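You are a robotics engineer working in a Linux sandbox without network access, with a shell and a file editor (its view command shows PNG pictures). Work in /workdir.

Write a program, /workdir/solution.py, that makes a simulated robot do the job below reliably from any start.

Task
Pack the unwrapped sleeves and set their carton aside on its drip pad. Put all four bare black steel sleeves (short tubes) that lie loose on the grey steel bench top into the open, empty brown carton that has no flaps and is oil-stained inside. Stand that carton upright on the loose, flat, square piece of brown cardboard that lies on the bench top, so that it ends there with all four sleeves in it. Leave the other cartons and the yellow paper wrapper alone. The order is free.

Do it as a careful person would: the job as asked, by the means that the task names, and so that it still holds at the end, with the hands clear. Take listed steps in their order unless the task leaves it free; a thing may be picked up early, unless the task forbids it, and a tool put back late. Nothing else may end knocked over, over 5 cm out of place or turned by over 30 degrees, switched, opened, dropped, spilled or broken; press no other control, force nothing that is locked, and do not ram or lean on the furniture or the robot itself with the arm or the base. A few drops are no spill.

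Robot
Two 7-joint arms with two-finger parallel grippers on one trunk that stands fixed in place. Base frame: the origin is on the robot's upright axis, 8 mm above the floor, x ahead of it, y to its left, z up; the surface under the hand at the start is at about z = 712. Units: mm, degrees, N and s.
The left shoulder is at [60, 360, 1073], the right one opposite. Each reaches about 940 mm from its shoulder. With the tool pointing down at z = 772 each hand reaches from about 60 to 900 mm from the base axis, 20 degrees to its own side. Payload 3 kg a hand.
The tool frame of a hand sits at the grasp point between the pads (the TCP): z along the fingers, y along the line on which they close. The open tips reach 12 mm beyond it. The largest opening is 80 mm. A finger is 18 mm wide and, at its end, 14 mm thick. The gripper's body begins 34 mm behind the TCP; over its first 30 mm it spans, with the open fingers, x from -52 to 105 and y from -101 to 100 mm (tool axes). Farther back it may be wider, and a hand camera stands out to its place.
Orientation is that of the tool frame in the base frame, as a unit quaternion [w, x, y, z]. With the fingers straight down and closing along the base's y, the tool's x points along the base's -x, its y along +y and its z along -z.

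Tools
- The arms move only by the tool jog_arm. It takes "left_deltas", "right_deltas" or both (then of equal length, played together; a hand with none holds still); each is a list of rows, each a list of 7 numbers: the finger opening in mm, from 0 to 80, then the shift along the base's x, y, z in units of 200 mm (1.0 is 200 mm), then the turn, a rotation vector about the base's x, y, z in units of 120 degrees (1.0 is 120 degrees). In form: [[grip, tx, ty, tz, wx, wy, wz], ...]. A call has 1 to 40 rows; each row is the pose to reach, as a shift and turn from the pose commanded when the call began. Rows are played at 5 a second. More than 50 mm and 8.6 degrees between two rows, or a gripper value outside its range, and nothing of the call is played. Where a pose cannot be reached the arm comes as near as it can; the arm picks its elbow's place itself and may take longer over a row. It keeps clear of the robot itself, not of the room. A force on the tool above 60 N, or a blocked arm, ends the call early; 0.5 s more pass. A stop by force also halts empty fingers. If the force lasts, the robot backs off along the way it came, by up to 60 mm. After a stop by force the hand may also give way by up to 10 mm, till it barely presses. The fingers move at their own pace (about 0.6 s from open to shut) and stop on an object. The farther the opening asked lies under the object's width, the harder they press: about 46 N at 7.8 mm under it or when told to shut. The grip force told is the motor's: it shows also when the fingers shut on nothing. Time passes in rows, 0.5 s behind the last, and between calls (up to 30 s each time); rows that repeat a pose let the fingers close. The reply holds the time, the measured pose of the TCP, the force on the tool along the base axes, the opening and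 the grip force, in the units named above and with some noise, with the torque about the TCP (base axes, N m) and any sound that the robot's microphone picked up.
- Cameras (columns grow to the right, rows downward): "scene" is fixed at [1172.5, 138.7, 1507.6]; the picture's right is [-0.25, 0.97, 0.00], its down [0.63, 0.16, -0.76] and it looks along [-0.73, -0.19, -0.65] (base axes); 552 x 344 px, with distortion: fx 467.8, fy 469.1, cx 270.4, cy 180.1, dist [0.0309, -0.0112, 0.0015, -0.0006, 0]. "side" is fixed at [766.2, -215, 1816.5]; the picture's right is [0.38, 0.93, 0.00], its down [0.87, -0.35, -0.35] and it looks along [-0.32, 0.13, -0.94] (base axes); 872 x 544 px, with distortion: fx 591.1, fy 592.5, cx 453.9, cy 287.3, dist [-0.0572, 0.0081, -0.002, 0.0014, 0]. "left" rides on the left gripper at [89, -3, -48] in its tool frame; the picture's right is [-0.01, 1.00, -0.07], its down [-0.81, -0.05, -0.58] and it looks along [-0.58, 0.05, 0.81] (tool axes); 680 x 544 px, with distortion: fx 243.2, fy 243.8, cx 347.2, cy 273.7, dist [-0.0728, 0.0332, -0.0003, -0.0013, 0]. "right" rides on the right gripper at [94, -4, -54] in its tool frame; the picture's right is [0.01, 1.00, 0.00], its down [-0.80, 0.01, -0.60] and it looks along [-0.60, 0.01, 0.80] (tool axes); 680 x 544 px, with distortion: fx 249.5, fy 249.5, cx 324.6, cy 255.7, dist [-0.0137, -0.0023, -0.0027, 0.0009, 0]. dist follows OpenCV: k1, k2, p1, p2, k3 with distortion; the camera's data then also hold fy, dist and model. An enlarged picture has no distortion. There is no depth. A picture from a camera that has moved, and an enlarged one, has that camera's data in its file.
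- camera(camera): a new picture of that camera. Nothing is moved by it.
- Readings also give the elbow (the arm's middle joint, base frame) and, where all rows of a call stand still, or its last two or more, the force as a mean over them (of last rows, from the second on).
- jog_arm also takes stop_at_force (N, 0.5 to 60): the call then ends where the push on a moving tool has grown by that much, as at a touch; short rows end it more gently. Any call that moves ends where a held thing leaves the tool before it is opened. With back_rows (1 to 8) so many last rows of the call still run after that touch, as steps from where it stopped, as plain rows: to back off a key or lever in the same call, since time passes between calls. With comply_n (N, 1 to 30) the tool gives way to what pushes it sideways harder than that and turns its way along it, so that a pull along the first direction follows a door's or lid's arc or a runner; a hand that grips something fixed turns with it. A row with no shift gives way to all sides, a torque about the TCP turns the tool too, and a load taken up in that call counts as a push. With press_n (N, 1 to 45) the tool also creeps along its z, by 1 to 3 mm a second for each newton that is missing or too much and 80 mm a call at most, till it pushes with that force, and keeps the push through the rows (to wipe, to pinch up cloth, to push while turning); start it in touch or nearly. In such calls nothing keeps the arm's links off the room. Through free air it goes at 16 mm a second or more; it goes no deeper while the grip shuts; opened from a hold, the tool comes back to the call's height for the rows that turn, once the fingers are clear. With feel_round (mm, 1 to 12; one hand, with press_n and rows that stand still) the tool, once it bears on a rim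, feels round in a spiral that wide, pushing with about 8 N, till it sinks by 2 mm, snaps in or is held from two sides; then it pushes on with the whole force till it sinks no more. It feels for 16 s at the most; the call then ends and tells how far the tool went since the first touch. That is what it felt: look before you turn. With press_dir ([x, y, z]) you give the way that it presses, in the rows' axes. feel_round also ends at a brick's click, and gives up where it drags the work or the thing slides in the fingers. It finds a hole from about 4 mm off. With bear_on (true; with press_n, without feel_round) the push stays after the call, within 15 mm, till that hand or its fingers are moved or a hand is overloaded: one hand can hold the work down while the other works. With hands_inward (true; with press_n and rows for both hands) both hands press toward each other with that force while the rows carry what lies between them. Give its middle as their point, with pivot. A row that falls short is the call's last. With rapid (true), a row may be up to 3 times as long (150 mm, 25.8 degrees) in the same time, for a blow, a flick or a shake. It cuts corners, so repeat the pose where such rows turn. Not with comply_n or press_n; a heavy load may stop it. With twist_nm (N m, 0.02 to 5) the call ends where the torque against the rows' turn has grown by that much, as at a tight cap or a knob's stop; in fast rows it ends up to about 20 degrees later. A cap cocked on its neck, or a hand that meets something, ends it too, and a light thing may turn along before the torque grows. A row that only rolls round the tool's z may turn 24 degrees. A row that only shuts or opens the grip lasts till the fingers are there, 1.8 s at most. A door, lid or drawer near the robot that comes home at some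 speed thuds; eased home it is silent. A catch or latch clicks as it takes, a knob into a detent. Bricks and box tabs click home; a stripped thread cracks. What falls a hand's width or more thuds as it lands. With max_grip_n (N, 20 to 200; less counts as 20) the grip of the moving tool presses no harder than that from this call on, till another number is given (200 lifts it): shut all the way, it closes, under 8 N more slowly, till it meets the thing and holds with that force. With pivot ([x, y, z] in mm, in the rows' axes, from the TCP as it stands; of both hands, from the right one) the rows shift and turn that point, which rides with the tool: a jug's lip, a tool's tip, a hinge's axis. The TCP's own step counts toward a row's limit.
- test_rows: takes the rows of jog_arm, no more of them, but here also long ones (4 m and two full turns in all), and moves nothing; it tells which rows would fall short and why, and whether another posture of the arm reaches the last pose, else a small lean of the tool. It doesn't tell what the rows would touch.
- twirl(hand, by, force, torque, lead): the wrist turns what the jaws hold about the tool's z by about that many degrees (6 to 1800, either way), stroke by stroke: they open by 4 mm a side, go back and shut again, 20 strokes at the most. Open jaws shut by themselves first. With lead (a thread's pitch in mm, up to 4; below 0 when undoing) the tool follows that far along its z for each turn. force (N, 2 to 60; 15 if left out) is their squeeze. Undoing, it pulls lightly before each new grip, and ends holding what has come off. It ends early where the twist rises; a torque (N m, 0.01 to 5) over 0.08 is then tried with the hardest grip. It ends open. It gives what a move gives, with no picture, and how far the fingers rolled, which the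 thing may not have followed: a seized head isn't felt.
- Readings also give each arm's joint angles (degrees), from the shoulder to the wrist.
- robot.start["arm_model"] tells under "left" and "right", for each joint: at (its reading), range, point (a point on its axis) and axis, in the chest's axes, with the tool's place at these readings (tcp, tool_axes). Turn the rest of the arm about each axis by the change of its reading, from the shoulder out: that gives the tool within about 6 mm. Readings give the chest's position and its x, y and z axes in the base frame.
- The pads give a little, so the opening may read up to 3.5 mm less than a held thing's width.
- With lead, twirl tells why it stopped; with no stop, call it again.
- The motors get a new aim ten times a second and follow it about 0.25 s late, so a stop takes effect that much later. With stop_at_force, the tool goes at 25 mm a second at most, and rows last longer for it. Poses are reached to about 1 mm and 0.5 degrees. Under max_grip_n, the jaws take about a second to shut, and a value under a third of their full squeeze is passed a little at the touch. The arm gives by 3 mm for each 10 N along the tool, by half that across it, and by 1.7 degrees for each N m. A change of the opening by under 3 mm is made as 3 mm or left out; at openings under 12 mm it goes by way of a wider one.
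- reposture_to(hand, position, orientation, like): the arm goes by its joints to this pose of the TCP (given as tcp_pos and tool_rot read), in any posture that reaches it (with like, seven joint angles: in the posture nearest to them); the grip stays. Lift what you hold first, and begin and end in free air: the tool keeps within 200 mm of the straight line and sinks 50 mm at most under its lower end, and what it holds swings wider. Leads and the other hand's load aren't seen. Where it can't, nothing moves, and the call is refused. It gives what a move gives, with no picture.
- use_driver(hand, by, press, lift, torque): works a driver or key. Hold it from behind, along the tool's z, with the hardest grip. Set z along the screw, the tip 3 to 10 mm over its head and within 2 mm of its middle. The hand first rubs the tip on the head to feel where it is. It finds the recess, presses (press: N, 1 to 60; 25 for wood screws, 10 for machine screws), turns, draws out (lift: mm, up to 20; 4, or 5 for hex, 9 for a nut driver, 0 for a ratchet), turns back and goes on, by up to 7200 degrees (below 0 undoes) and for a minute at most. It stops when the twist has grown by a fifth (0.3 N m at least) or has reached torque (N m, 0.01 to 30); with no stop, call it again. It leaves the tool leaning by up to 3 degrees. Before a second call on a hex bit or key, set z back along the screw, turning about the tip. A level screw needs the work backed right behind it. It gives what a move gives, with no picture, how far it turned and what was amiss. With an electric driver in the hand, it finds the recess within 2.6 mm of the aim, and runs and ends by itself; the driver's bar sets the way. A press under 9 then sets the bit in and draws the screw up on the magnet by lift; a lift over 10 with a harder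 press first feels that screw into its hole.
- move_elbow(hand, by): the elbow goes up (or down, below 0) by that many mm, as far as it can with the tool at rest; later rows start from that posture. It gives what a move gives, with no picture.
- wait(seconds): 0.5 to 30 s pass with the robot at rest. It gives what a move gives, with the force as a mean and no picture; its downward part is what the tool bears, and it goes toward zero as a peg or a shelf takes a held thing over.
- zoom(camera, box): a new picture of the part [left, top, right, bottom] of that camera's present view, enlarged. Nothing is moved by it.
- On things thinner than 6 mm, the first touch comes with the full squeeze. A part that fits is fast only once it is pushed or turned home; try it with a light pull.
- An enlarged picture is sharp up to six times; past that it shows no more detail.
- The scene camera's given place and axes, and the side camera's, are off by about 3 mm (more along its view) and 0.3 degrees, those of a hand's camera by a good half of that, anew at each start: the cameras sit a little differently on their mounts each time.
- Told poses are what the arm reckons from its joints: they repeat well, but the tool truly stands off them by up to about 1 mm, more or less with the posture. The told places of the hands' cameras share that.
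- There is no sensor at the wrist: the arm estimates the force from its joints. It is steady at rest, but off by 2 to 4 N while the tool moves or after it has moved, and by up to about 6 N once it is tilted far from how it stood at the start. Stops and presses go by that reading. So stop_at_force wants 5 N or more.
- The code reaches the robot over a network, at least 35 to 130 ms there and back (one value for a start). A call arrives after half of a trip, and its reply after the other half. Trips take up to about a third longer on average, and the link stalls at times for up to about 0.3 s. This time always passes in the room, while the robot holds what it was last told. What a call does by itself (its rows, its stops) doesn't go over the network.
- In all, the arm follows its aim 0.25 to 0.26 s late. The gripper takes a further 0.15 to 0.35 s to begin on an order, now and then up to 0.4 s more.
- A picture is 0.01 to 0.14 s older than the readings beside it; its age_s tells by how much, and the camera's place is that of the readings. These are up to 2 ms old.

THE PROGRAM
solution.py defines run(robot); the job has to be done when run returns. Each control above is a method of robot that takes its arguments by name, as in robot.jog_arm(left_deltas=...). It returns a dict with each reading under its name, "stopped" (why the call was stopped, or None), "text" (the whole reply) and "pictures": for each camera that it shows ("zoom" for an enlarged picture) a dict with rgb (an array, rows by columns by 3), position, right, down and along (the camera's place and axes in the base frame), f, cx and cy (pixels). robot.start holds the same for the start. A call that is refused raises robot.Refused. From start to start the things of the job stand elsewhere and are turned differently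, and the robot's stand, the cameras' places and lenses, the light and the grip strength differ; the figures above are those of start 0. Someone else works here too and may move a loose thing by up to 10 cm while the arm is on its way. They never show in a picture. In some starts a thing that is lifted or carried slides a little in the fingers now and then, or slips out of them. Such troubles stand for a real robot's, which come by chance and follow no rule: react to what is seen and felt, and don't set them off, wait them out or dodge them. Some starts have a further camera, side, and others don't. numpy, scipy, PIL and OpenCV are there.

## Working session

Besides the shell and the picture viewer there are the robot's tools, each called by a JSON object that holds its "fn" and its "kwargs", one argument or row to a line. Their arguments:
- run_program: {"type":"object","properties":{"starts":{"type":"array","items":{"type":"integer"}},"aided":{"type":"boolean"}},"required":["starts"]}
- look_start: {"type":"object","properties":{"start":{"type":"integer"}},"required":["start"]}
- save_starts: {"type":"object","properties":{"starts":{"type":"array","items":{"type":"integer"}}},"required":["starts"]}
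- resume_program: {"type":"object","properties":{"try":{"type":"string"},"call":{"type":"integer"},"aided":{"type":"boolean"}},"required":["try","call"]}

Start 0 reads:
clock: 0.0
left_tcp_pos: [496.2, 321.3, 1043.9]
left_tool_rot: [0.001, 0.001, 1.0, 0.0]
left_wrist_force: [0.0, 0.0, 0.0]
left_ft_torque: [0.0, 0.0, 0.0]
left_finger_gap: 79.9
left_gripper_force: 0.0
left_joint angles: [-0.3, -17.2, 5.1, 141.5, 1.8, 55.6, 3.5]
left_elbow: [45.0, 352.9, 1398.9]
right_tcp_pos: [576.2, -186.5, 1078.6]
right_tool_rot: [0.0, 0.0, 1.0, 0.0]
right_wrist_force: [0.0, 0.0, 0.0]
right_ft_torque: [0.0, 0.0, 0.0]
right_finger_gap: 79.9
right_gripper_force: 0.0
right_joint angles: [14.5, -0.8, 4.1, 118.4, 0.1, 62.4, 18.5]
right_elbow: [133.8, -335.1, 1390.0]
chest position: [0.1, 0.1, 1072.8]
chest axes: [[1.0, -0.0004, 0.0], [0.0004, 1.0, 0.0], [0.0, 0.0, 1.0]]
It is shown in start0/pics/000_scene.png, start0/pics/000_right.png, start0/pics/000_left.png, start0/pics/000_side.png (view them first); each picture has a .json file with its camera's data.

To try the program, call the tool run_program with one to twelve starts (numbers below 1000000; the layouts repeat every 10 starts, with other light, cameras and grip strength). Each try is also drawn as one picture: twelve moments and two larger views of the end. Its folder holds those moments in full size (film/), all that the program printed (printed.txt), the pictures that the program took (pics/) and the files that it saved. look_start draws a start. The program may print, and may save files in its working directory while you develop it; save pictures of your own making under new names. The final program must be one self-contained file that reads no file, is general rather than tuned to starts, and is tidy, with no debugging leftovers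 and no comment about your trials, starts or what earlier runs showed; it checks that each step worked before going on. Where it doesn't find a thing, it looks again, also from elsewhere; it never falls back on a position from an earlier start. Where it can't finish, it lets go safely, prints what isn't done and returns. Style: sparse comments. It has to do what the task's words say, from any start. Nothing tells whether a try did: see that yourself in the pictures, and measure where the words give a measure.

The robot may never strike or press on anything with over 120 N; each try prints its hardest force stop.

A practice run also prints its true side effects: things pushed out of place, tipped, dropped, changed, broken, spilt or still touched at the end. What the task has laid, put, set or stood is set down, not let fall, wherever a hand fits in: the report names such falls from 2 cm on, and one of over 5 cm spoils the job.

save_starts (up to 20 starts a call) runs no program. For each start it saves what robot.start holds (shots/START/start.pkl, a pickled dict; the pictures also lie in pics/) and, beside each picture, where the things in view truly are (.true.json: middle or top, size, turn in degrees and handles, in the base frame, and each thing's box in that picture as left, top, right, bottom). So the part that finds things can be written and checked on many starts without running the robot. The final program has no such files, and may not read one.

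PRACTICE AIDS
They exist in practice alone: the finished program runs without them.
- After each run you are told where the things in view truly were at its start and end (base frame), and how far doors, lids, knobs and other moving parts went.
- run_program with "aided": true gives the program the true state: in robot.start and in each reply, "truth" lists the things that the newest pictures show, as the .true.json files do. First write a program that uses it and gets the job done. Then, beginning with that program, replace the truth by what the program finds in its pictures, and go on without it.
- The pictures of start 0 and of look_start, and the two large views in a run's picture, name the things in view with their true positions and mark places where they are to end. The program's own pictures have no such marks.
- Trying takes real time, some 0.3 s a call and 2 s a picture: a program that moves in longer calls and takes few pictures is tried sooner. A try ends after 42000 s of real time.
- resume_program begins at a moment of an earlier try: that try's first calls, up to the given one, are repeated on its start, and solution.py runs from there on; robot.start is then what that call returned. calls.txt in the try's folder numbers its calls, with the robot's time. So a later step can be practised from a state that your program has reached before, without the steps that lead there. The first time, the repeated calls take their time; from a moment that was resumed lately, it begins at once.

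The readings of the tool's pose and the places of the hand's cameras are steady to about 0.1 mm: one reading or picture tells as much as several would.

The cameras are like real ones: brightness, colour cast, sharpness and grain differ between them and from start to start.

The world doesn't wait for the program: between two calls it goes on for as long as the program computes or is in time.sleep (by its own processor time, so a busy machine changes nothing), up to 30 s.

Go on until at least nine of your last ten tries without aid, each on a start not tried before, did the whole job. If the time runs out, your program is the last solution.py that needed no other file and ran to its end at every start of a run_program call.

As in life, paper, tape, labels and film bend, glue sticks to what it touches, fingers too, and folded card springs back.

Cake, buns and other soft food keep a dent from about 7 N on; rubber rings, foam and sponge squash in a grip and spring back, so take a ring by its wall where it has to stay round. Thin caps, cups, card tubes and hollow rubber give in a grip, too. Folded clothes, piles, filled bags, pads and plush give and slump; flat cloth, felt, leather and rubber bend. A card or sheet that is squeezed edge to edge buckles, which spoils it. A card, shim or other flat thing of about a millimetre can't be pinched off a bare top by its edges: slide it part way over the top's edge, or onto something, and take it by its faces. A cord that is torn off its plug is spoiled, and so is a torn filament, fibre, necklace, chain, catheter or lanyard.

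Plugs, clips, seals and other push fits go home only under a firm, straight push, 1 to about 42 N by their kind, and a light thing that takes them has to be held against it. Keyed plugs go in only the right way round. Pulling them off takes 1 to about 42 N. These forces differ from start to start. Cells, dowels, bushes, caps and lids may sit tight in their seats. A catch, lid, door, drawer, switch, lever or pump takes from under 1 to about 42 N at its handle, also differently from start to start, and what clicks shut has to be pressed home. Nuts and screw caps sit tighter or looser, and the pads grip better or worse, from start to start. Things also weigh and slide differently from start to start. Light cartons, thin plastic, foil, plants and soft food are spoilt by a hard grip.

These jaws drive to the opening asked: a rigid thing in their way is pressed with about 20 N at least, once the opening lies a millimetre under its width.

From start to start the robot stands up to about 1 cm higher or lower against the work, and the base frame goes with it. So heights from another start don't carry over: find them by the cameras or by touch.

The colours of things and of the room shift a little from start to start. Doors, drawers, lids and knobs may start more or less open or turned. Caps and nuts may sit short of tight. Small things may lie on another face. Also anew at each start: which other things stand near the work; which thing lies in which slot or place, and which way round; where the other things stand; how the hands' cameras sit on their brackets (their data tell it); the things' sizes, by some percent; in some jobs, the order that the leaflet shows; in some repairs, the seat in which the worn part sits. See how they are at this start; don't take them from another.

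```bash
cd /workdir; ls -laR . | head -60; for f in start0/pics/*.json; do echo $f; cat $f; echo; done
```

```text
.:
total 16
drwxr-xr-x  4 agent agent 4096 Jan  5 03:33 .
drwxr-xr-x 22 root  root  4096 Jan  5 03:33 ..
drwxr-xr-x  2 agent agent 4096 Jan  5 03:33 pics
drwxr-xr-x  3 agent agent 4096 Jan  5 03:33 start0

./pics:
total 8
drwxr-xr-x 2 agent agent 4096 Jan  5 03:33 .
drwxr-xr-x 4 agent agent 4096 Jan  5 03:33 ..

./start0:
total 12
drwxr-xr-x 3 agent agent 4096 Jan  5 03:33 .
drwxr-xr-x 4 agent agent 4096 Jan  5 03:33 ..
drwxr-xr-x 2 agent agent 4096 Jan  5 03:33 pics

./start0/pics:
total 1784
drwxr-xr-x 2 agent agent   4096 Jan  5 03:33 .
drwxr-xr-x 3 agent agent   4096 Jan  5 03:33 ..
-rw-r--r-- 1 agent agent    275 Jan  1  1970 000_left.json
-rw-r--r-- 1 agent agent 511821 Jan  1  1970 000_left.png
-rw-r--r-- 1 agent agent    277 Jan  1  1970 000_right.json
-rw-r--r-- 1 agent agent 468513 Jan  1  1970 000_right.png
-rw-r--r-- 1 agent agent    276 Jan  1  1970 000_scene.json
-rw-r--r-- 1 agent agent 245592 Jan  1  1970 000_scene.png
-rw-r--r-- 1 agent agent    271 Jan  1  1970 000_side.json
-rw-r--r-- 1 agent agent 572892 Jan  1  1970 000_side.png
start0/pics/000_left.json
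{"position": [407.2, 318.0, 1092.9], "right": [0.012, 0.9974, 0.0723], "down": [0.8112, -0.0519, 0.5823], "along": [0.5846, 0.0518, -0.8097], "f": 243.2, "cx": 347.2, "cy": 273.7, "fy": 243.8, "dist": [-0.0728, 0.0332, -0.0003, -0.0013, 0], "model": "radial", "age_s": 0.018}
start0/pics/000_right.json
{"position": [481.5, -191.7, 1133.0], "right": [-0.0096, 0.9999, 0.0042], "down": [0.7965, 0.0051, 0.6047], "along": [0.6046, 0.0092, -0.7965], "f": 249.5, "cx": 324.6, "cy": 255.7, "fy": 249.5, "dist": [-0.0137, -0.0023, -0.0027, 0.0009, 0], "model": "radial", "age_s": 0.042}
start0/pics/000_scene.json
{"position": [1172.5, 138.7, 1507.6], "right": [-0.2481, 0.9687, 0.0], "down": [0.6324, 0.1619, -0.7575], "along": [-0.7338, -0.1879, -0.6528], "f": 467.8, "cx": 270.4, "cy": 180.1, "fy": 469.1, "dist": [0.0309, -0.0112, 0.0015, -0.0006, 0], "model": "radial", "age_s": 0.061}
start0/pics/000_side.json
{"position": [766.2, -215.0, 1816.5], "right": [0.3774, 0.926, 0.0], "down": [0.8685, -0.354, -0.3471], "along": [-0.3214, 0.131, -0.9378], "f": 591.1, "cx": 453.9, "cy": 287.3, "fy": 592.5, "dist": [-0.0572, 0.0081, -0.002, 0.0014, 0], "model": "radial", "age_s": 0.101}
```

View /workdir/start0/pics/000_scene.png

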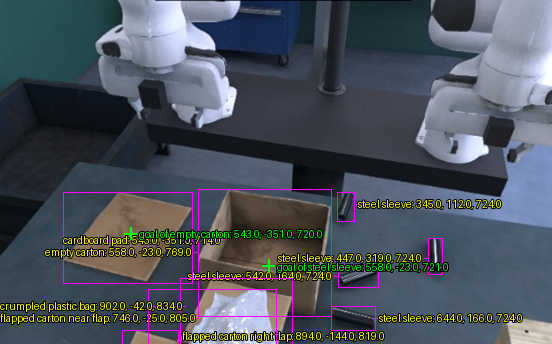

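View /workdir/start0/pics/000_side.png

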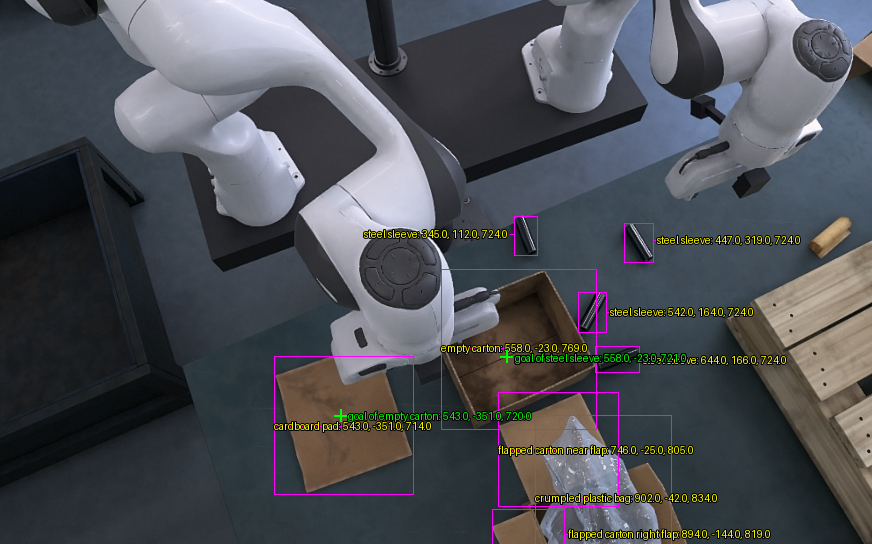

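View /workdir/start0/pics/000_right.png

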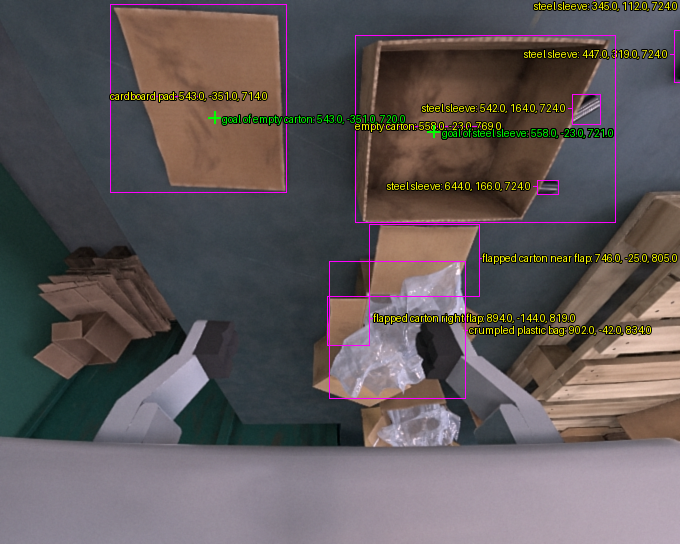

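View /workdir/start0/pics/000_left.png

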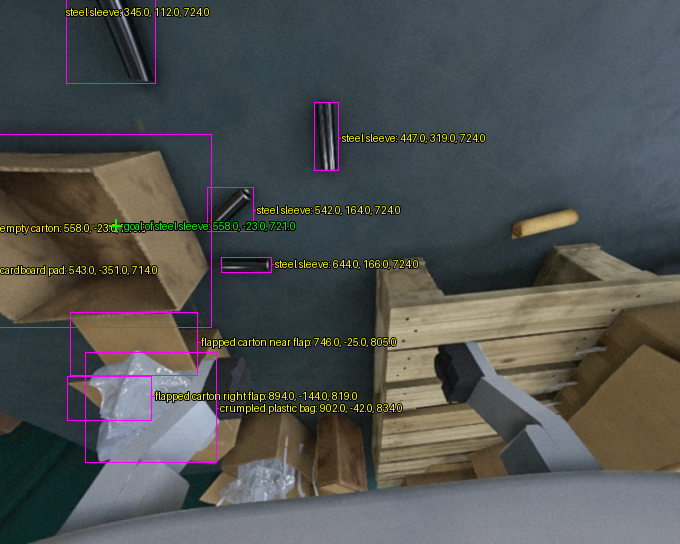

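{"fn": "save_starts", "kwargs": {
  "starts": [0,1,2,3,4,5,6,7,8,9,10,11,12,13,14,15,16,17,18,19]
}}

```text
shots/0: start.pkl, pics/000_scene.true.json, pics/000_right.true.json, pics/000_left.true.json, pics/000_side.true.json
shots/1: start.pkl, pics/000_scene.true.json, pics/000_right.true.json, pics/000_left.true.json, pics/000_side.true.json
shots/2: start.pkl, pics/000_scene.true.json, pics/000_right.true.json, pics/000_left.true.json, pics/000_side.true.json
shots/3: start.pkl, pics/000_scene.true.json, pics/000_right.true.json, pics/000_left.true.json, pics/000_side.true.json
shots/4: start.pkl, pics/000_scene.true.json, pics/000_right.true.json, pics/000_left.true.json, pics/000_side.true.json
shots/5: start.pkl, pics/000_scene.true.json, pics/000_right.true.json, pics/000_left.true.json, pics/000_side.true.json
shots/6: start.pkl, pics/000_scene.true.json, pics/000_right.true.json, pics/000_left.true.json, pics/000_side.true.json
shots/7: start.pkl, pics/000_scene.true.json, pics/000_right.true.json, pics/000_left.true.json, pics/000_side.true.json
shots/8: start.pkl, pics/000_scene.true.json, pics/000_right.true.json, pics/000_left.true.json, pics/000_side.true.json
shots/9: start.pkl, pics/000_scene.true.json, pics/000_right.true.json, pics/000_left.true.json, pics/000_side.true.json
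shots/10: start.pkl, pics/000_scene.true.json, pics/000_right.true.json, pics/000_left.true.json, pics/000_side.true.json
shots/11: start.pkl, pics/000_scene.true.json, pics/000_right.true.json, pics/000_left.true.json, pics/000_side.true.json
shots/12: start.pkl, pics/000_scene.true.json, pics/000_right.true.json, pics/000_left.true.json, pics/000_side.true.json
shots/13: start.pkl, pics/000_scene.true.json, pics/000_right.true.json, pics/000_left.true.json, pics/000_side.true.json
shots/14: start.pkl, pics/000_scene.true.json, pics/000_right.true.json, pics/000_left.true.json, pics/000_side.true.json
shots/15: start.pkl, pics/000_scene.true.json, pics/000_right.true.json, pics/000_left.true.json, pics/000_side.true.json
shots/16: start.pkl, pics/000_scene.true.json, pics/000_right.true.json, pics/000_left.true.json, pics/000_side.true.json
shots/17: start.pkl, pics/000_scene.true.json, pics/000_right.true.json, pics/000_left.true.json, pics/000_side.true.json
shots/18: start.pkl, pics/000_scene.true.json, pics/000_right.true.json, pics/000_left.true.json, pics/000_side.true.json
shots/19: start.pkl, pics/000_scene.true.json, pics/000_right.true.json, pics/000_left.true.json, pics/000_side.true.json
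```

```bash
cd /workdir; ls shots/0 shots/0/pics; cat shots/0/pics/000_side.true.json; echo; python3 -c "
import pickle
d=pickle.load(open('shots/0/start.pkl','rb'))
for k,v in d.items():
    if k=='pictures':
        for c,p in v.items(): print(c,{a:(b if a!='rgb' else (b.shape,b.dtype)) for a,b in p.items()})
    else: print(k,':',v)
"; nproc; free -g; python3 -c "import cv2,scipy,numpy,sys;print(cv2.__version__,scipy.__version__,numpy.__version__,sys.version)"; pip list 2>/dev/null
```

```text
shots/0:
pics
start.pkl

shots/0/pics:
000_left.json
000_left.png
000_left.true.json
000_right.json
000_right.png
000_right.true.json
000_scene.json
000_scene.png
000_scene.true.json
000_side.json
000_side.png
000_side.true.json
{"time_s": 0.0, "things": [{"name": "steel sleeve", "centre": [447.0, 319.0, 724.0], "size": [80.0, 24.0, 24.0], "yaw": 2.0, "tilt": 0, "foot_top_z": [712.0, 736.0], "box": [624, 223, 653, 262]}, {"name": "empty carton", "centre": [558.0, -23.0, 769.0], "size": [198.0, 228.0, 115.0], "yaw": -178.0, "tilt": 0, "foot_top_z": [712.0, 827.0], "box": [441, 269, 596, 429]}, {"name": "steel sleeve", "centre": [345.0, 112.0, 724.0], "size": [80.0, 24.0, 24.0], "yaw": -6.0, "tilt": 0, "foot_top_z": [712.0, 736.0], "box": [514, 216, 537, 255]}, {"name": "steel sleeve", "centre": [644.0, 166.0, 724.0], "size": [80.0, 24.0, 24.0], "yaw": -92.0, "tilt": 0, "foot_top_z": [712.0, 736.0], "box": [595, 346, 639, 372]}, {"name": "steel sleeve", "centre": [542.0, 164.0, 724.0], "size": [80.0, 24.0, 24.0], "yaw": -53.0, "tilt": 0, "foot_top_z": [712.0, 736.0], "box": [578, 292, 606, 332]}, {"name": "cardboard pad", "centre": [543.0, -351.0, 714.0], "size": [225.0, 200.0, 5.0], "yaw": 178.0, "tilt": 0, "foot_top_z": [712.0, 717.0], "box": [274, 356, 413, 494]}, {"name": "flapped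 carton near flap", "centre": [746.0, -25.0, 805.0], "handles": [[689.0, -24.0, 799.0]], "moves": "turns", "axis": [-0.02, -1.0, 0.0], "pivot": [816.0, -27.0, 813.0], "now": 186.0, "shut_open": [0.0, 186.0], "box": [498, 392, 618, 506]}, {"name": "flapped carton right flap", "centre": [894.0, -144.0, 819.0], "handles": [[893.0, -167.0, 819.0]], "moves": "turns", "axis": [1.0, -0.02, 0.0], "pivot": [895.0, -109.0, 817.0], "now": 178.0, "shut_open": [0.0, 178.0], "box": [492, 509, 564, 584]}, {"name": "crumpled plastic bag", "centre": [902.0, -42.0, 834.0], "corners": [[1037.0, 22.0, 845.0], [712.0, 11.0, 846.0], [748.0, -60.0, 844.0], [1028.0, -169.0, 847.0]], "top_z": 918.0, "box": [535, 415, 671, 584]}]}
stopped : None
text : clock: 0.0
left_tcp_pos: [496.2, 321.3, 1043.9]
left_tool_rot: [0.001, 0.001, 1.0, 0.0]
left_wrist_force: [0.0, 0.0, 0.0]
left_ft_torque: [0.0, 0.0, 0.0]
left_finger_gap: 79.9
left_gripper_force: 0.0
left_joint angles: [-0.3, -17.2, 5.1, 141.5, 1.8, 55.6, 3.5]
left_elbow: [45.0, 352.9, 1398.9]
right_tcp_pos: [576.2, -186.5, 1078.6]
right_tool_rot: [0.0, 0.0, 1.0, 0.0]
right_wrist_force: [0.0, 0.0, 0.0]
right_ft_torque: [0.0, 0.0, 0.0]
right_finger_gap: 79.9
right_gripper_force: 0.0
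right_joint angles: [14.5, -0.8, 4.1, 118.4, 0.1, 62.4, 18.5]
right_elbow: [133.8, -335.1, 1390.0]
chest position: [0.1, 0.1, 1072.8]
chest axes: [[1.0, -0.0004, 0.0], [0.0004, 1.0, 0.0], [0.0, 0.0, 1.0]]
clock : 0.0
left_tcp_pos : [496.2, 321.3, 1043.9]
left_tool_rot : [0.001, 0.001, 1.0, 0.0]
left_wrist_force : [0.0, 0.0, 0.0]
left_ft_torque : [0.0, 0.0, 0.0]
left_finger_gap : 79.9
left_gripper_force : 0.0
left_joint angles : [-0.3, -17.2, 5.1, 141.5, 1.8, 55.6, 3.5]
left_elbow : [45.0, 352.9, 1398.9]
right_tcp_pos : [576.2, -186.5, 1078.6]
right_tool_rot : [0.0, 0.0, 1.0, 0.0]
right_wrist_force : [0.0, 0.0, 0.0]
right_ft_torque : [0.0, 0.0, 0.0]
right_finger_gap : 79.9
right_gripper_force : 0.0
right_joint angles : [14.5, -0.8, 4.1, 118.4, 0.1, 62.4, 18.5]
right_elbow : [133.8, -335.1, 1390.0]
chest position : [0.1, 0.1, 1072.8]
chest axes : [[1.0, -0.0004, 0.0], [0.0004, 1.0, 0.0], [0.0, 0.0, 1.0]]
scene {'position': array([1172.5,  138.7, 1507.6]), 'right': array([-0.2481,  0.9687,  0.    ]), 'down': array([ 0.6324,  0.1619, -0.7575]), 'along': array([-0.7338, -0.1879, -0.6528]), 'f': 467.8, 'cx': 270.4, 'cy': 180.1, 'fy': 469.1, 'dist': array([ 0.0309, -0.0112,  0.0015, -0.0006,  0.    ]), 'model': 'radial', 'age_s': 0.061, 'rgb': ((344, 552, 3), dtype('uint8'))}
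right {'position': array([ 481.5, -191.7, 1133. ]), 'right': array([-0.0096,  0.9999,  0.0042]), 'down': array([0.7965, 0.0051, 0.6047]), 'along': array([ 0.6046,  0.0092, -0.7965]), 'f': 249.5, 'cx': 324.6, 'cy': 255.7, 'fy': 249.5, 'dist': array([-0.0137, -0.0023, -0.0027,  0.0009,  0.    ]), 'model': 'radial', 'age_s': 0.042, 'rgb': ((544, 680, 3), dtype('uint8'))}
left {'position': array([ 407.2,  318. , 1092.9]), 'right': array([0.012 , 0.9974, 0.0723]), 'down': array([ 0.8112, -0.0519,  0.5823]), 'along': array([ 0.5846,  0.0518, -0.8097]), 'f': 243.2, 'cx': 347.2, 'cy': 273.7, 'fy': 243.8, 'dist': array([-0.0728,  0.0332, -0.0003, -0.0013,  0.    ]), 'model': 'radial', 'age_s': 0.018, 'rgb': ((544, 680, 3), dtype('uint8'))}
side {'position': array([ 766.2, -215. , 1816.5]), 'right': array([0.3774, 0.926 , 0.    ]), 'down': array([ 0.8685, -0.354 , -0.3471]), 'along': array([-0.3214,  0.131 , -0.9378]), 'f': 591.1, 'cx': 453.9, 'cy': 287.3, 'fy': 592.5, 'dist': array([-0.0572,  0.0081, -0.002 ,  0.0014,  0.    ]), 'model': 'radial', 'age_s': 0.101, 'rgb': ((544, 872, 3), dtype('uint8'))}
arm_model : {'left': {'at': [-0.27, -17.19, 5.12, 141.46, 1.83, 55.63, 3.48], 'range': [[-164.0, 164.0], [-99.0, 99.0], [-164.0, 164.0], [6.0, 174.0], [-164.0, 164.0], [-33.0, 179.0], [-209.0, 119.0]], 'point': [[60.0, 360.0, 0.0], [60.0, 360.0, 0.0], [-33.4, 359.6, 301.9], [45.2, 352.6, 326.2], [407.9, 327.2, 177.8], [407.9, 327.2, 177.8], [495.8, 321.7, 70.9]], 'axis': [[0.0, 0.0, -1.0], [-0.0047, 1.0, 0.0], [0.2955, 0.0014, -0.9553], [0.0805, 0.9964, 0.0264], [-0.8243, 0.0517, 0.5638], [0.0626, 0.998, 0.0], [-0.0009, 0.0001, 1.0]], 'slides': [False, False, False, False, False, False, False], 'tcp': [495.9, 321.6, -29.1], 'tool_axes': [[-1.0, 0.0019, -0.0009], [0.0019, 1.0, -0.0001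], [0.0009, -0.0001, -1.0]]}, 'right': {'at': [14.5, -0.82, 4.06, 118.38, 0.08, 62.39, 18.54], 'range': [[-164.0, 164.0], [-99.0, 99.0], [-164.0, 164.0], [6.0, 174.0], [-164.0, 164.0], [-33.0, 179.0], [-209.0, 119.0]], 'point': [[60.0, -360.0, 0.0], [60.0, -360.0, 0.0], [55.6, -361.1, 316.0], [133.8, -334.9, 317.1], [492.7, -214.4, 212.6], [492.7, -214.4, 212.6], [576.3, -186.4, 105.7]], 'axis': [[0.0, 0.0, 1.0], [-0.2504, 0.9681, 0.0], [-0.0139, -0.0036, 0.9999], [-0.3184, 0.948, -0.001], [0.8406, 0.2818, -0.4627], [-0.3178, 0.9482, 0.0002], [0.0007, 0.0004, -1.0]], 'slides': [False, False, False, False, False, False, False], 'tcp': [576.3, -186.4, 5.7], 'tool_axes': [[-1.0, 0.0001, -0.0007], [0.0001, 1.0, 0.0004], [0.0007, 0.0004, -1.0]]}}
2
               total        used        free      shared  buff/cache   available
Mem:               3           0           3           0           0           3
Swap:              0           0           0
4.12.0 1.16.1 2.3.5 3.13.15 (main, Aug  5 2026, 12:25:43) [GCC 15.3.0]
```

```bash
cd /workdir; mkdir -p dev; cat > dev/common.py <<'E'
import pickle, json, glob, numpy as np, cv2
def load(s):
    d=pickle.load(open(f'/workdir/shots/{s}/start.pkl','rb'))
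    th=[]
    for f in glob.glob(f'/workdir/shots/{s}/pics/*.true.json'):
        for t in json.load(open(f))['things']:
            if not any(t['name']==u['name'] and t.get('centre')==u.get('centre') for u in th): th.append(t)
    return d,th
E
cd dev; python3 -c "
from common import *
for s in range(20):
    d,th=load(s)
    print('==',s,list(d['pictures']),d['left_tcp_pos'],d['right_tcp_pos'],d['left_tool_rot'],d['right_tool_rot'], d['chest position'])
    for t in sorted(th,key=lambda t:t['name']):
        print('   ',t['name'],t.get('centre'),t.get('size'),t.get('yaw'),t.get('tilt'),t.get('foot_top_z'),t.get('handles',''),t.get('now',''))
"
```

```text
== 0 ['scene', 'right', 'left', 'side'] [496.2, 321.3, 1043.9] [576.2, -186.5, 1078.6] [0.001, 0.001, 1.0, 0.0] [0.0, 0.0, 1.0, 0.0] [0.1, 0.1, 1072.8]
    cardboard pad [543.0, -351.0, 714.0] [225.0, 200.0, 5.0] 178.0 0 [712.0, 717.0]  
    crumpled plastic bag [902.0, -42.0, 834.0] None None None None  
    empty carton [558.0, -23.0, 769.0] [198.0, 228.0, 115.0] -178.0 0 [712.0, 827.0]  
    flapped carton near flap [746.0, -25.0, 805.0] None None None None [[689.0, -24.0, 799.0]] 186.0
    flapped carton right flap [894.0, -144.0, 819.0] None None None None [[893.0, -167.0, 819.0]] 178.0
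    steel sleeve [447.0, 319.0, 724.0] [80.0, 24.0, 24.0] 2.0 0 [712.0, 736.0]  
    steel sleeve [345.0, 112.0, 724.0] [80.0, 24.0, 24.0] -6.0 0 [712.0, 736.0]  
    steel sleeve [644.0, 166.0, 724.0] [80.0, 24.0, 24.0] -92.0 0 [712.0, 736.0]  
    steel sleeve [542.0, 164.0, 724.0] [80.0, 24.0, 24.0] -53.0 0 [712.0, 736.0]  
== 1 ['scene', 'right', 'left', 'side'] [490.5, 295.1, 1109.2] [600.0, -156.5, 1136.1] [0.0, 0.0, 1.0, 0.0] [0.0, 0.0, 1.0, 0.0] [0.0, 0.0, 1072.9]
    cardboard pad [690.0, -348.0, 730.0] [225.0, 200.0, 5.0] 176.0 0 [727.0, 732.0]  
    empty carton [592.0, -12.0, 785.0] [198.0, 228.0, 115.0] 112.0 0 [727.0, 842.0]  
    flapped carton near flap [825.0, 0.0, 821.0] None None None None [[767.0, 2.0, 815.0]] 186.0
    steel sleeve [580.0, 196.0, 739.0] [80.0, 24.0, 24.0] 1.0 0 [727.0, 751.0]  
    steel sleeve [458.0, 370.0, 739.0] [80.0, 24.0, 24.0] -123.0 0 [727.0, 751.0]  
    steel sleeve [726.0, 361.0, 739.0] [80.0, 24.0, 24.0] 147.0 0 [727.0, 751.0]  
    steel sleeve [570.0, 431.0, 739.0] [80.0, 24.0, 24.0] -175.0 0 [727.0, 751.0]  
== 2 ['scene', 'right', 'left', 'side'] [566.5, 314.7, 1058.7] [481.8, -209.1, 1119.6] [0.001, 0.0, 1.0, 0.0] [0.0, 0.0, 1.0, 0.0] [0.0, 0.0, 1073.1]
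    cardboard pad [482.0, -372.0, 724.0] [225.0, 200.0, 5.0] -114.0 0 [721.0, 726.0]  
    empty carton [533.0, -107.0, 779.0] [198.0, 228.0, 115.0] -4.0 0 [721.0, 836.0]  
    steel sleeve [571.0, 101.0, 733.0] [80.0, 24.0, 24.0] 95.0 0 [721.0, 745.0]  
    steel sleeve [657.0, 370.0, 733.0] [80.0, 24.0, 24.0] 23.0 0 [721.0, 745.0]  
    steel sleeve [667.0, 142.0, 733.0] [80.0, 24.0, 24.0] -172.0 0 [721.0, 745.0]  
    steel sleeve [571.0, 290.0, 733.0] [80.0, 24.0, 24.0] -169.0 0 [721.0, 745.0]  
== 3 ['scene', 'right', 'left', 'side'] [429.2, 352.3, 1064.9] [570.1, -131.9, 1064.1] [0.0, 0.0, 1.0, 0.0] [0.0, 0.0, 1.0, 0.0] [-0.0, -0.1, 1073.0]
    cardboard pad [409.0, -395.0, 722.0] [225.0, 200.0, 5.0] 34.0 0 [720.0, 725.0]  
    crumpled plastic bag [897.0, -60.0, 842.0] None None None None  
    empty carton [408.0, -39.0, 777.0] [198.0, 228.0, 115.0] 93.0 0 [720.0, 835.0]  
    flapped carton left flap [903.0, 53.0, 848.0] None None None None [[904.0, 64.0, 862.0]] 130.0
    flapped carton near flap [744.0, -31.0, 814.0] None None None None [[686.0, -26.0, 808.0]] 186.0
    flapped carton right flap [882.0, -161.0, 827.0] None None None None [[879.0, -184.0, 828.0]] 178.0
    steel sleeve [386.0, 306.0, 732.0] [80.0, 24.0, 24.0] -166.0 0 [720.0, 744.0]  
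    steel sleeve [508.0, 398.0, 732.0] [80.0, 24.0, 24.0] 105.0 0 [720.0, 744.0]  
    steel sleeve [550.0, 125.0, 732.0] [80.0, 24.0, 24.0] 104.0 0 [720.0, 744.0]  
    steel sleeve [586.0, 325.0, 732.0] [80.0, 24.0, 24.0] 131.0 0 [720.0, 744.0]  
== 4 ['scene', 'right', 'left', 'side'] [476.5, 334.8, 1063.0] [408.5, -37.3, 1095.6] [0.0, 0.0, 1.0, 0.0] [0.0, 0.0, 1.0, 0.0] [-0.0, -0.2, 1073.0]
    cardboard pad [519.0, -369.0, 717.0] [225.0, 200.0, 5.0] 97.0 0 [715.0, 720.0]  
    empty carton [427.0, -66.0, 772.0] [198.0, 228.0, 115.0] -103.0 0 [715.0, 830.0]  
    flapped carton near flap [742.0, 26.0, 809.0] None None None None [[684.0, 23.0, 803.0]] 186.0
    steel sleeve [615.0, 131.0, 727.0] [80.0, 24.0, 24.0] 135.0 0 [715.0, 739.0]  
    steel sleeve [309.0, 278.0, 727.0] [80.0, 24.0, 24.0] -94.0 0 [715.0, 739.0]  
    steel sleeve [463.0, 398.0, 727.0] [80.0, 24.0, 24.0] -26.0 0 [715.0, 739.0]  
    steel sleeve [526.0, 476.0, 727.0] [80.0, 24.0, 24.0] -114.0 0 [715.0, 739.0]  
== 5 ['scene', 'right', 'left', 'side'] [630.0, 292.3, 1125.1] [564.8, -270.1, 1103.0] [0.0, 0.0, 1.0, 0.0] [0.0, 0.0, 1.0, 0.0] [0.1, -0.1, 1073.0]
    cardboard pad [583.0, -419.0, 713.0] [225.0, 200.0, 5.0] 164.0 0 [710.0, 715.0]  
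    empty carton [598.0, -149.0, 768.0] [198.0, 228.0, 115.0] -18.0 0 [710.0, 825.0]  
    flapped carton near flap [789.0, -130.0, 804.0] None None None None [[733.0, -119.0, 798.0]] 186.0
    steel sleeve [399.0, -128.0, 722.0] [80.0, 24.0, 24.0] 89.0 0 [710.0, 734.0]  
    steel sleeve [540.0, 370.0, 722.0] [80.0, 24.0, 24.0] -149.0 0 [710.0, 734.0]  
    steel sleeve [554.0, 241.0, 722.0] [80.0, 24.0, 24.0] -84.0 0 [710.0, 734.0]  
    steel sleeve [654.0, 85.0, 722.0] [80.0, 24.0, 24.0] 148.0 0 [710.0, 734.0]  
== 6 ['scene', 'right', 'left', 'side'] [503.9, 295.9, 1092.1] [538.2, -167.9, 1084.7] [0.0, 0.0, 1.0, 0.0] [0.0, 0.001, 1.0, 0.0] [-0.1, -0.0, 1073.0]
    cardboard pad [598.0, -367.0, 726.0] [225.0, 200.0, 5.0] 26.0 0 [724.0, 729.0]  
    empty carton [558.0, -43.0, 781.0] [198.0, 228.0, 115.0] -49.0 0 [724.0, 839.0]  
    flapped carton near flap [801.0, 8.0, 817.0] None None None None [[743.0, 7.0, 811.0]] 186.0
    steel sleeve [404.0, 179.0, 736.0] [80.0, 24.0, 24.0] -170.0 0 [724.0, 747.0]  
    steel sleeve [701.0, 361.0, 736.0] [80.0, 24.0, 24.0] 125.0 0 [724.0, 747.0]  
    steel sleeve [650.0, 240.0, 736.0] [80.0, 24.0, 24.0] 145.0 0 [724.0, 747.0]  
    steel sleeve [530.0, 476.0, 736.0] [80.0, 24.0, 24.0] -96.0 0 [724.0, 747.0]  
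== 7 ['scene', 'right', 'left', 'side'] [533.5, 368.3, 1135.9] [538.5, -133.2, 1066.8] [0.0, 0.0, 1.0, 0.0] [0.0, 0.0, 1.0, 0.0] [-0.0, 0.1, 1073.0]
    cardboard pad [493.0, -372.0, 718.0] [225.0, 200.0, 5.0] -31.0 0 [715.0, 720.0]  
    empty carton [512.0, -47.0, 773.0] [198.0, 228.0, 115.0] 156.0 0 [715.0, 830.0]  
    flapped carton near flap [770.0, 28.0, 809.0] None None None None [[712.0, 26.0, 803.0]] 186.0
    steel sleeve [375.0, 369.0, 727.0] [80.0, 24.0, 24.0] 97.0 0 [715.0, 739.0]  
    steel sleeve [628.0, 287.0, 727.0] [80.0, 24.0, 24.0] 21.0 0 [715.0, 739.0]  
    steel sleeve [355.0, 181.0, 727.0] [80.0, 24.0, 24.0] -161.0 0 [715.0, 739.0]  
    steel sleeve [639.0, 378.0, 727.0] [80.0, 24.0, 24.0] -40.0 0 [715.0, 739.0]  
== 8 ['scene', 'right', 'left', 'side'] [485.0, 168.7, 1143.5] [606.5, -251.3, 1140.4] [0.001, 0.0, 1.0, 0.001] [0.0, 0.0, 1.0, 0.0] [0.0, -0.1, 1073.0]
    cardboard pad [638.0, -442.0, 715.0] [225.0, 200.0, 5.0] -126.0 0 [713.0, 718.0]  
    crumpled plastic bag [901.0, -125.0, 835.0] None None None None  
    empty carton [536.0, -99.0, 770.0] [198.0, 228.0, 115.0] 5.0 0 [713.0, 828.0]  
    flapped carton near flap [748.0, -92.0, 806.0] None None None None [[691.0, -84.0, 800.0]] 186.0
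    flapped carton right flap [882.0, -225.0, 819.0] None None None None [[879.0, -248.0, 820.0]] 178.0
    steel sleeve [351.0, -48.0, 725.0] [80.0, 24.0, 24.0] -172.0 0 [713.0, 736.0]  
    steel sleeve [453.0, 286.0, 725.0] [80.0, 24.0, 24.0] -172.0 0 [713.0, 736.0]  
    steel sleeve [665.0, 319.0, 725.0] [80.0, 24.0, 24.0] 10.0 0 [713.0, 736.0]  
    steel sleeve [405.0, 118.0, 725.0] [80.0, 24.0, 24.0] -142.0 0 [713.0, 736.0]  
== 9 ['scene', 'right', 'left', 'side'] [485.5, 169.8, 1138.7] [542.3, -211.8, 1161.5] [-0.001, 0.0, 1.0, 0.001] [0.0, 0.001, 1.0, 0.0] [-0.1, -0.0, 1073.0]
    cardboard pad [484.0, -468.0, 731.0] [225.0, 200.0, 5.0] -165.0 0 [729.0, 734.0]  
    empty carton [606.0, -186.0, 786.0] [198.0, 228.0, 115.0] -5.0 0 [729.0, 844.0]  
    flapped carton near flap [796.0, -101.0, 822.0] None None None None [[739.0, -91.0, 816.0]] 186.0
    steel sleeve [469.0, 193.0, 741.0] [80.0, 24.0, 24.0] 71.0 0 [729.0, 753.0]  
    steel sleeve [447.0, 313.0, 741.0] [80.0, 24.0, 24.0] 11.0 0 [729.0, 753.0]  
    steel sleeve [693.0, 272.0, 741.0] [80.0, 24.0, 24.0] -2.0 0 [729.0, 753.0]  
    steel sleeve [617.0, -4.0, 741.0] [80.0, 24.0, 24.0] 138.0 0 [729.0, 753.0]  
== 10 ['scene', 'right', 'left', 'side'] [443.3, 297.2, 1061.0] [644.9, -255.7, 1130.4] [-0.001, 0.0, 1.0, 0.0] [0.0, 0.0, 1.0, 0.0] [0.0, 0.0, 1073.0]
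    cardboard pad [543.0, -351.0, 714.0] [225.0, 200.0, 5.0] 178.0 0 [712.0, 717.0]  
    crumpled plastic bag [902.0, -42.0, 834.0] None None None None  
    empty carton [558.0, -23.0, 769.0] [198.0, 228.0, 115.0] -178.0 0 [712.0, 827.0]  
    flapped carton near flap [746.0, -25.0, 805.0] None None None None [[689.0, -24.0, 799.0]] 186.0
    flapped carton right flap [894.0, -144.0, 819.0] None None None None [[893.0, -167.0, 819.0]] 178.0
    steel sleeve [447.0, 319.0, 724.0] [80.0, 24.0, 24.0] 2.0 0 [712.0, 736.0]  
    steel sleeve [345.0, 112.0, 724.0] [80.0, 24.0, 24.0] -6.0 0 [712.0, 736.0]  
    steel sleeve [644.0, 166.0, 724.0] [80.0, 24.0, 24.0] -92.0 0 [712.0, 736.0]  
    steel sleeve [542.0, 164.0, 724.0] [80.0, 24.0, 24.0] -53.0 0 [712.0, 736.0]  
== 11 ['scene', 'right', 'left', 'side'] [467.3, 279.3, 1092.3] [408.9, -35.1, 1103.6] [0.0, 0.0, 1.0, 0.0] [0.0, 0.0, 1.0, 0.0] [0.1, 0.1, 1072.9]
    cardboard pad [690.0, -348.0, 730.0] [225.0, 200.0, 5.0] 176.0 0 [727.0, 732.0]  
    empty carton [592.0, -12.0, 785.0] [198.0, 228.0, 115.0] 112.0 0 [727.0, 842.0]  
    steel sleeve [580.0, 196.0, 739.0] [80.0, 24.0, 24.0] 1.0 0 [727.0, 751.0]  
    steel sleeve [458.0, 370.0, 739.0] [80.0, 24.0, 24.0] -123.0 0 [727.0, 751.0]  
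    steel sleeve [726.0, 361.0, 739.0] [80.0, 24.0, 24.0] 147.0 0 [727.0, 751.0]  
    steel sleeve [570.0, 431.0, 739.0] [80.0, 24.0, 24.0] -175.0 0 [727.0, 751.0]  
== 12 ['scene', 'right', 'left', 'side'] [464.6, 228.2, 1096.2] [592.7, -184.9, 1089.5] [0.0, 0.0, 1.0, 0.0] [0.0, 0.0, 1.0, 0.0] [-0.0, 0.1, 1073.2]
    cardboard pad [482.0, -372.0, 724.0] [225.0, 200.0, 5.0] -114.0 0 [721.0, 726.0]  
    crumpled plastic bag [956.0, -91.0, 843.0] None None None None  
    empty carton [533.0, -107.0, 779.0] [198.0, 228.0, 115.0] -4.0 0 [721.0, 836.0]  
    flapped carton near flap [801.0, -67.0, 815.0] None None None None [[744.0, -63.0, 809.0]] 186.0
    flapped carton right flap [943.0, -192.0, 828.0] None None None None [[942.0, -215.0, 829.0]] 178.0
    steel sleeve [571.0, 101.0, 733.0] [80.0, 24.0, 24.0] 95.0 0 [721.0, 745.0]  
    steel sleeve [657.0, 370.0, 733.0] [80.0, 24.0, 24.0] 23.0 0 [721.0, 745.0]  
    steel sleeve [667.0, 142.0, 733.0] [80.0, 24.0, 24.0] -172.0 0 [721.0, 745.0]  
    steel sleeve [571.0, 290.0, 733.0] [80.0, 24.0, 24.0] -169.0 0 [721.0, 745.0]  
== 13 ['scene', 'right', 'left', 'side'] [577.6, 325.6, 1047.3] [406.7, -56.0, 1090.0] [0.0, 0.0, 1.0, -0.001] [-0.002, -0.002, 1.0, -0.001] [-0.0, 0.2, 1073.1]
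    cardboard pad [410.0, -395.0, 722.0] [225.0, 200.0, 5.0] 34.0 0 [720.0, 725.0]  
    empty carton [408.0, -39.0, 777.0] [198.0, 228.0, 115.0] 93.0 0 [720.0, 835.0]  
    flapped carton near flap [744.0, -31.0, 814.0] None None None None [[686.0, -26.0, 808.0]] 186.0
    steel sleeve [386.0, 306.0, 732.0] [80.0, 24.0, 24.0] -166.0 0 [720.0, 744.0]  
    steel sleeve [508.0, 398.0, 732.0] [80.0, 24.0, 24.0] 105.0 0 [720.0, 744.0]  
    steel sleeve [550.0, 125.0, 732.0] [80.0, 24.0, 24.0] 104.0 0 [720.0, 744.0]  
    steel sleeve [586.0, 325.0, 732.0] [80.0, 24.0, 24.0] 131.0 0 [720.0, 744.0]  
== 14 ['scene', 'right', 'left', 'side'] [456.2, 285.8, 1090.2] [512.4, -91.1, 1086.8] [0.0, 0.0, 1.0, 0.0] [0.0, 0.0, 1.0, 0.0] [-0.0, 0.0, 1073.0]
    cardboard pad [519.0, -369.0, 717.0] [225.0, 200.0, 5.0] 97.0 0 [715.0, 720.0]  
    empty carton [427.0, -66.0, 772.0] [198.0, 228.0, 115.0] -103.0 0 [715.0, 830.0]  
    flapped carton near flap [742.0, 26.0, 809.0] None None None None [[684.0, 23.0, 803.0]] 186.0
    steel sleeve [615.0, 131.0, 727.0] [80.0, 24.0, 24.0] 135.0 0 [715.0, 739.0]  
    steel sleeve [309.0, 278.0, 727.0] [80.0, 24.0, 24.0] -94.0 0 [715.0, 739.0]  
    steel sleeve [463.0, 398.0, 727.0] [80.0, 24.0, 24.0] -26.0 0 [715.0, 739.0]  
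    steel sleeve [526.0, 476.0, 727.0] [80.0, 24.0, 24.0] -114.0 0 [715.0, 739.0]  
== 15 ['scene', 'right', 'left', 'side'] [591.1, 263.8, 1127.3] [524.8, -190.4, 1091.6] [0.0, 0.0, 1.0, 0.0] [-0.001, -0.001, 1.0, 0.0] [-0.1, 0.0, 1073.0]
    cardboard pad [583.0, -419.0, 713.0] [225.0, 200.0, 5.0] 164.0 0 [710.0, 715.0]  
    empty carton [598.0, -149.0, 768.0] [198.0, 228.0, 115.0] -18.0 0 [710.0, 825.0]  
    flapped carton near flap [789.0, -130.0, 804.0] None None None None [[733.0, -119.0, 798.0]] 186.0
    steel sleeve [399.0, -128.0, 722.0] [80.0, 24.0, 24.0] 89.0 0 [710.0, 734.0]  
    steel sleeve [540.0, 370.0, 722.0] [80.0, 24.0, 24.0] -149.0 0 [710.0, 734.0]  
    steel sleeve [554.0, 241.0, 722.0] [80.0, 24.0, 24.0] -84.0 0 [710.0, 734.0]  
    steel sleeve [654.0, 85.0, 722.0] [80.0, 24.0, 24.0] 148.0 0 [710.0, 734.0]  
== 16 ['scene', 'right', 'left', 'side'] [556.0, 329.9, 1147.5] [407.6, -46.2, 1097.1] [0.0, 0.0, 1.0, 0.0] [0.0, 0.0, 1.0, 0.0] [-0.1, -0.1, 1072.9]
    cardboard pad [598.0, -367.0, 726.0] [225.0, 200.0, 5.0] 26.0 0 [724.0, 729.0]  
    empty carton [558.0, -43.0, 781.0] [198.0, 228.0, 115.0] -49.0 0 [724.0, 839.0]  
    steel sleeve [404.0, 179.0, 736.0] [80.0, 24.0, 24.0] -170.0 0 [724.0, 747.0]  
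    steel sleeve [701.0, 361.0, 736.0] [80.0, 24.0, 24.0] 125.0 0 [724.0, 747.0]  
    steel sleeve [650.0, 240.0, 736.0] [80.0, 24.0, 24.0] 145.0 0 [724.0, 747.0]  
    steel sleeve [530.0, 476.0, 736.0] [80.0, 24.0, 24.0] -96.0 0 [724.0, 747.0]  
== 17 ['scene', 'right', 'left', 'side'] [561.6, 411.2, 1055.4] [626.0, -110.8, 1098.9] [0.001, 0.003, 1.0, 0.001] [0.0, 0.0, 1.0, 0.0] [-0.0, -0.0, 1073.0]
    cardboard pad [493.0, -372.0, 718.0] [225.0, 200.0, 5.0] -31.0 0 [715.0, 720.0]  
    crumpled plastic bag [926.0, 21.0, 837.0] None None None None  
    empty carton [512.0, -47.0, 773.0] [198.0, 228.0, 115.0] 156.0 0 [715.0, 830.0]  
    flapped carton near flap [770.0, 28.0, 809.0] None None None None [[712.0, 26.0, 803.0]] 186.0
    flapped carton right flap [924.0, -82.0, 822.0] None None None None [[925.0, -105.0, 823.0]] 178.0
    steel sleeve [375.0, 369.0, 727.0] [80.0, 24.0, 24.0] 97.0 0 [715.0, 739.0]  
    steel sleeve [628.0, 287.0, 727.0] [80.0, 24.0, 24.0] 21.0 0 [715.0, 739.0]  
    steel sleeve [355.0, 181.0, 727.0] [80.0, 24.0, 24.0] -161.0 0 [715.0, 739.0]  
    steel sleeve [639.0, 378.0, 727.0] [80.0, 24.0, 24.0] -40.0 0 [715.0, 739.0]  
== 18 ['scene', 'right', 'left', 'side'] [646.1, 237.7, 1070.7] [491.7, -224.8, 1090.9] [0.0, 0.0, 1.0, 0.0] [0.0, 0.0, 1.0, -0.001] [-0.2, 0.2, 1073.1]
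    cardboard pad [638.0, -442.0, 715.0] [225.0, 200.0, 5.0] -126.0 0 [713.0, 718.0]  
    empty carton [536.0, -99.0, 770.0] [198.0, 228.0, 115.0] 5.0 0 [713.0, 828.0]  
    flapped carton left flap [910.0, -11.0, 841.0] None None None None [[911.0, 0.0, 855.0]] 130.0
    flapped carton near flap [748.0, -91.0, 806.0] None None None None [[691.0, -84.0, 800.0]] 186.0
    steel sleeve [351.0, -48.0, 725.0] [80.0, 24.0, 24.0] -172.0 0 [713.0, 736.0]  
    steel sleeve [453.0, 286.0, 725.0] [80.0, 24.0, 24.0] -172.0 0 [713.0, 736.0]  
    steel sleeve [664.0, 319.0, 725.0] [80.0, 24.0, 24.0] 10.0 0 [713.0, 736.0]  
    steel sleeve [405.0, 118.0, 725.0] [80.0, 24.0, 24.0] -142.0 0 [713.0, 736.0]  
== 19 ['scene', 'right', 'left', 'side'] [561.6, 276.7, 1143.1] [576.8, -245.6, 1070.7] [0.0, 0.0, 1.0, 0.0] [0.0, 0.0, 1.0, 0.0] [0.0, -0.0, 1073.0]
    cardboard pad [484.0, -468.0, 731.0] [225.0, 200.0, 5.0] -165.0 0 [729.0, 734.0]  
    crumpled plastic bag [947.0, -141.0, 851.0] None None None None  
    empty carton [606.0, -186.0, 786.0] [198.0, 228.0, 115.0] -5.0 0 [729.0, 844.0]  
    flapped carton near flap [796.0, -101.0, 822.0] None None None None [[739.0, -91.0, 816.0]] 186.0
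    flapped carton right flap [924.0, -241.0, 836.0] None None None None [[920.0, -263.0, 836.0]] 178.0
    steel sleeve [469.0, 193.0, 741.0] [80.0, 24.0, 24.0] 71.0 0 [729.0, 753.0]  
    steel sleeve [447.0, 313.0, 741.0] [80.0, 24.0, 24.0] 11.0 0 [729.0, 753.0]  
    steel sleeve [693.0, 272.0, 741.0] [80.0, 24.0, 24.0] -2.0 0 [729.0, 753.0]  
    steel sleeve [617.0, -4.0, 741.0] [80.0, 24.0, 24.0] 138.0 0 [729.0, 753.0]  
```

```bash
cd /workdir/dev; python3 -c "
from common import *
for cam in ['side','scene','left','right']:
  for g in range(2):
    ims=[]
    for s in range(g*10,g*10+10):
        d,th=load(s)
        im=d['pictures'][cam]['rgb'][:,:,::-1].copy()
        w=620 if cam in('side','scene') else 480
        im=cv2.resize(im,(w,int(w*im.shape[0]/im.shape[1])) if cam in ('left','right') else (w,387))
        cv2.putText(im,str(s),(5,25),0,1,(0,255,255),2)
        ims.append(im)
    n=3 if cam in('side','scene') else 4
    while len(ims)%n: ims.append(ims[0]*0)
    cv2.imwrite(f'm_{cam}{g}.png',np.vstack([np.hstack(ims[i:i+n]) for i in range(0,len(ims),n)]))
"
```

```text
(no output)
```

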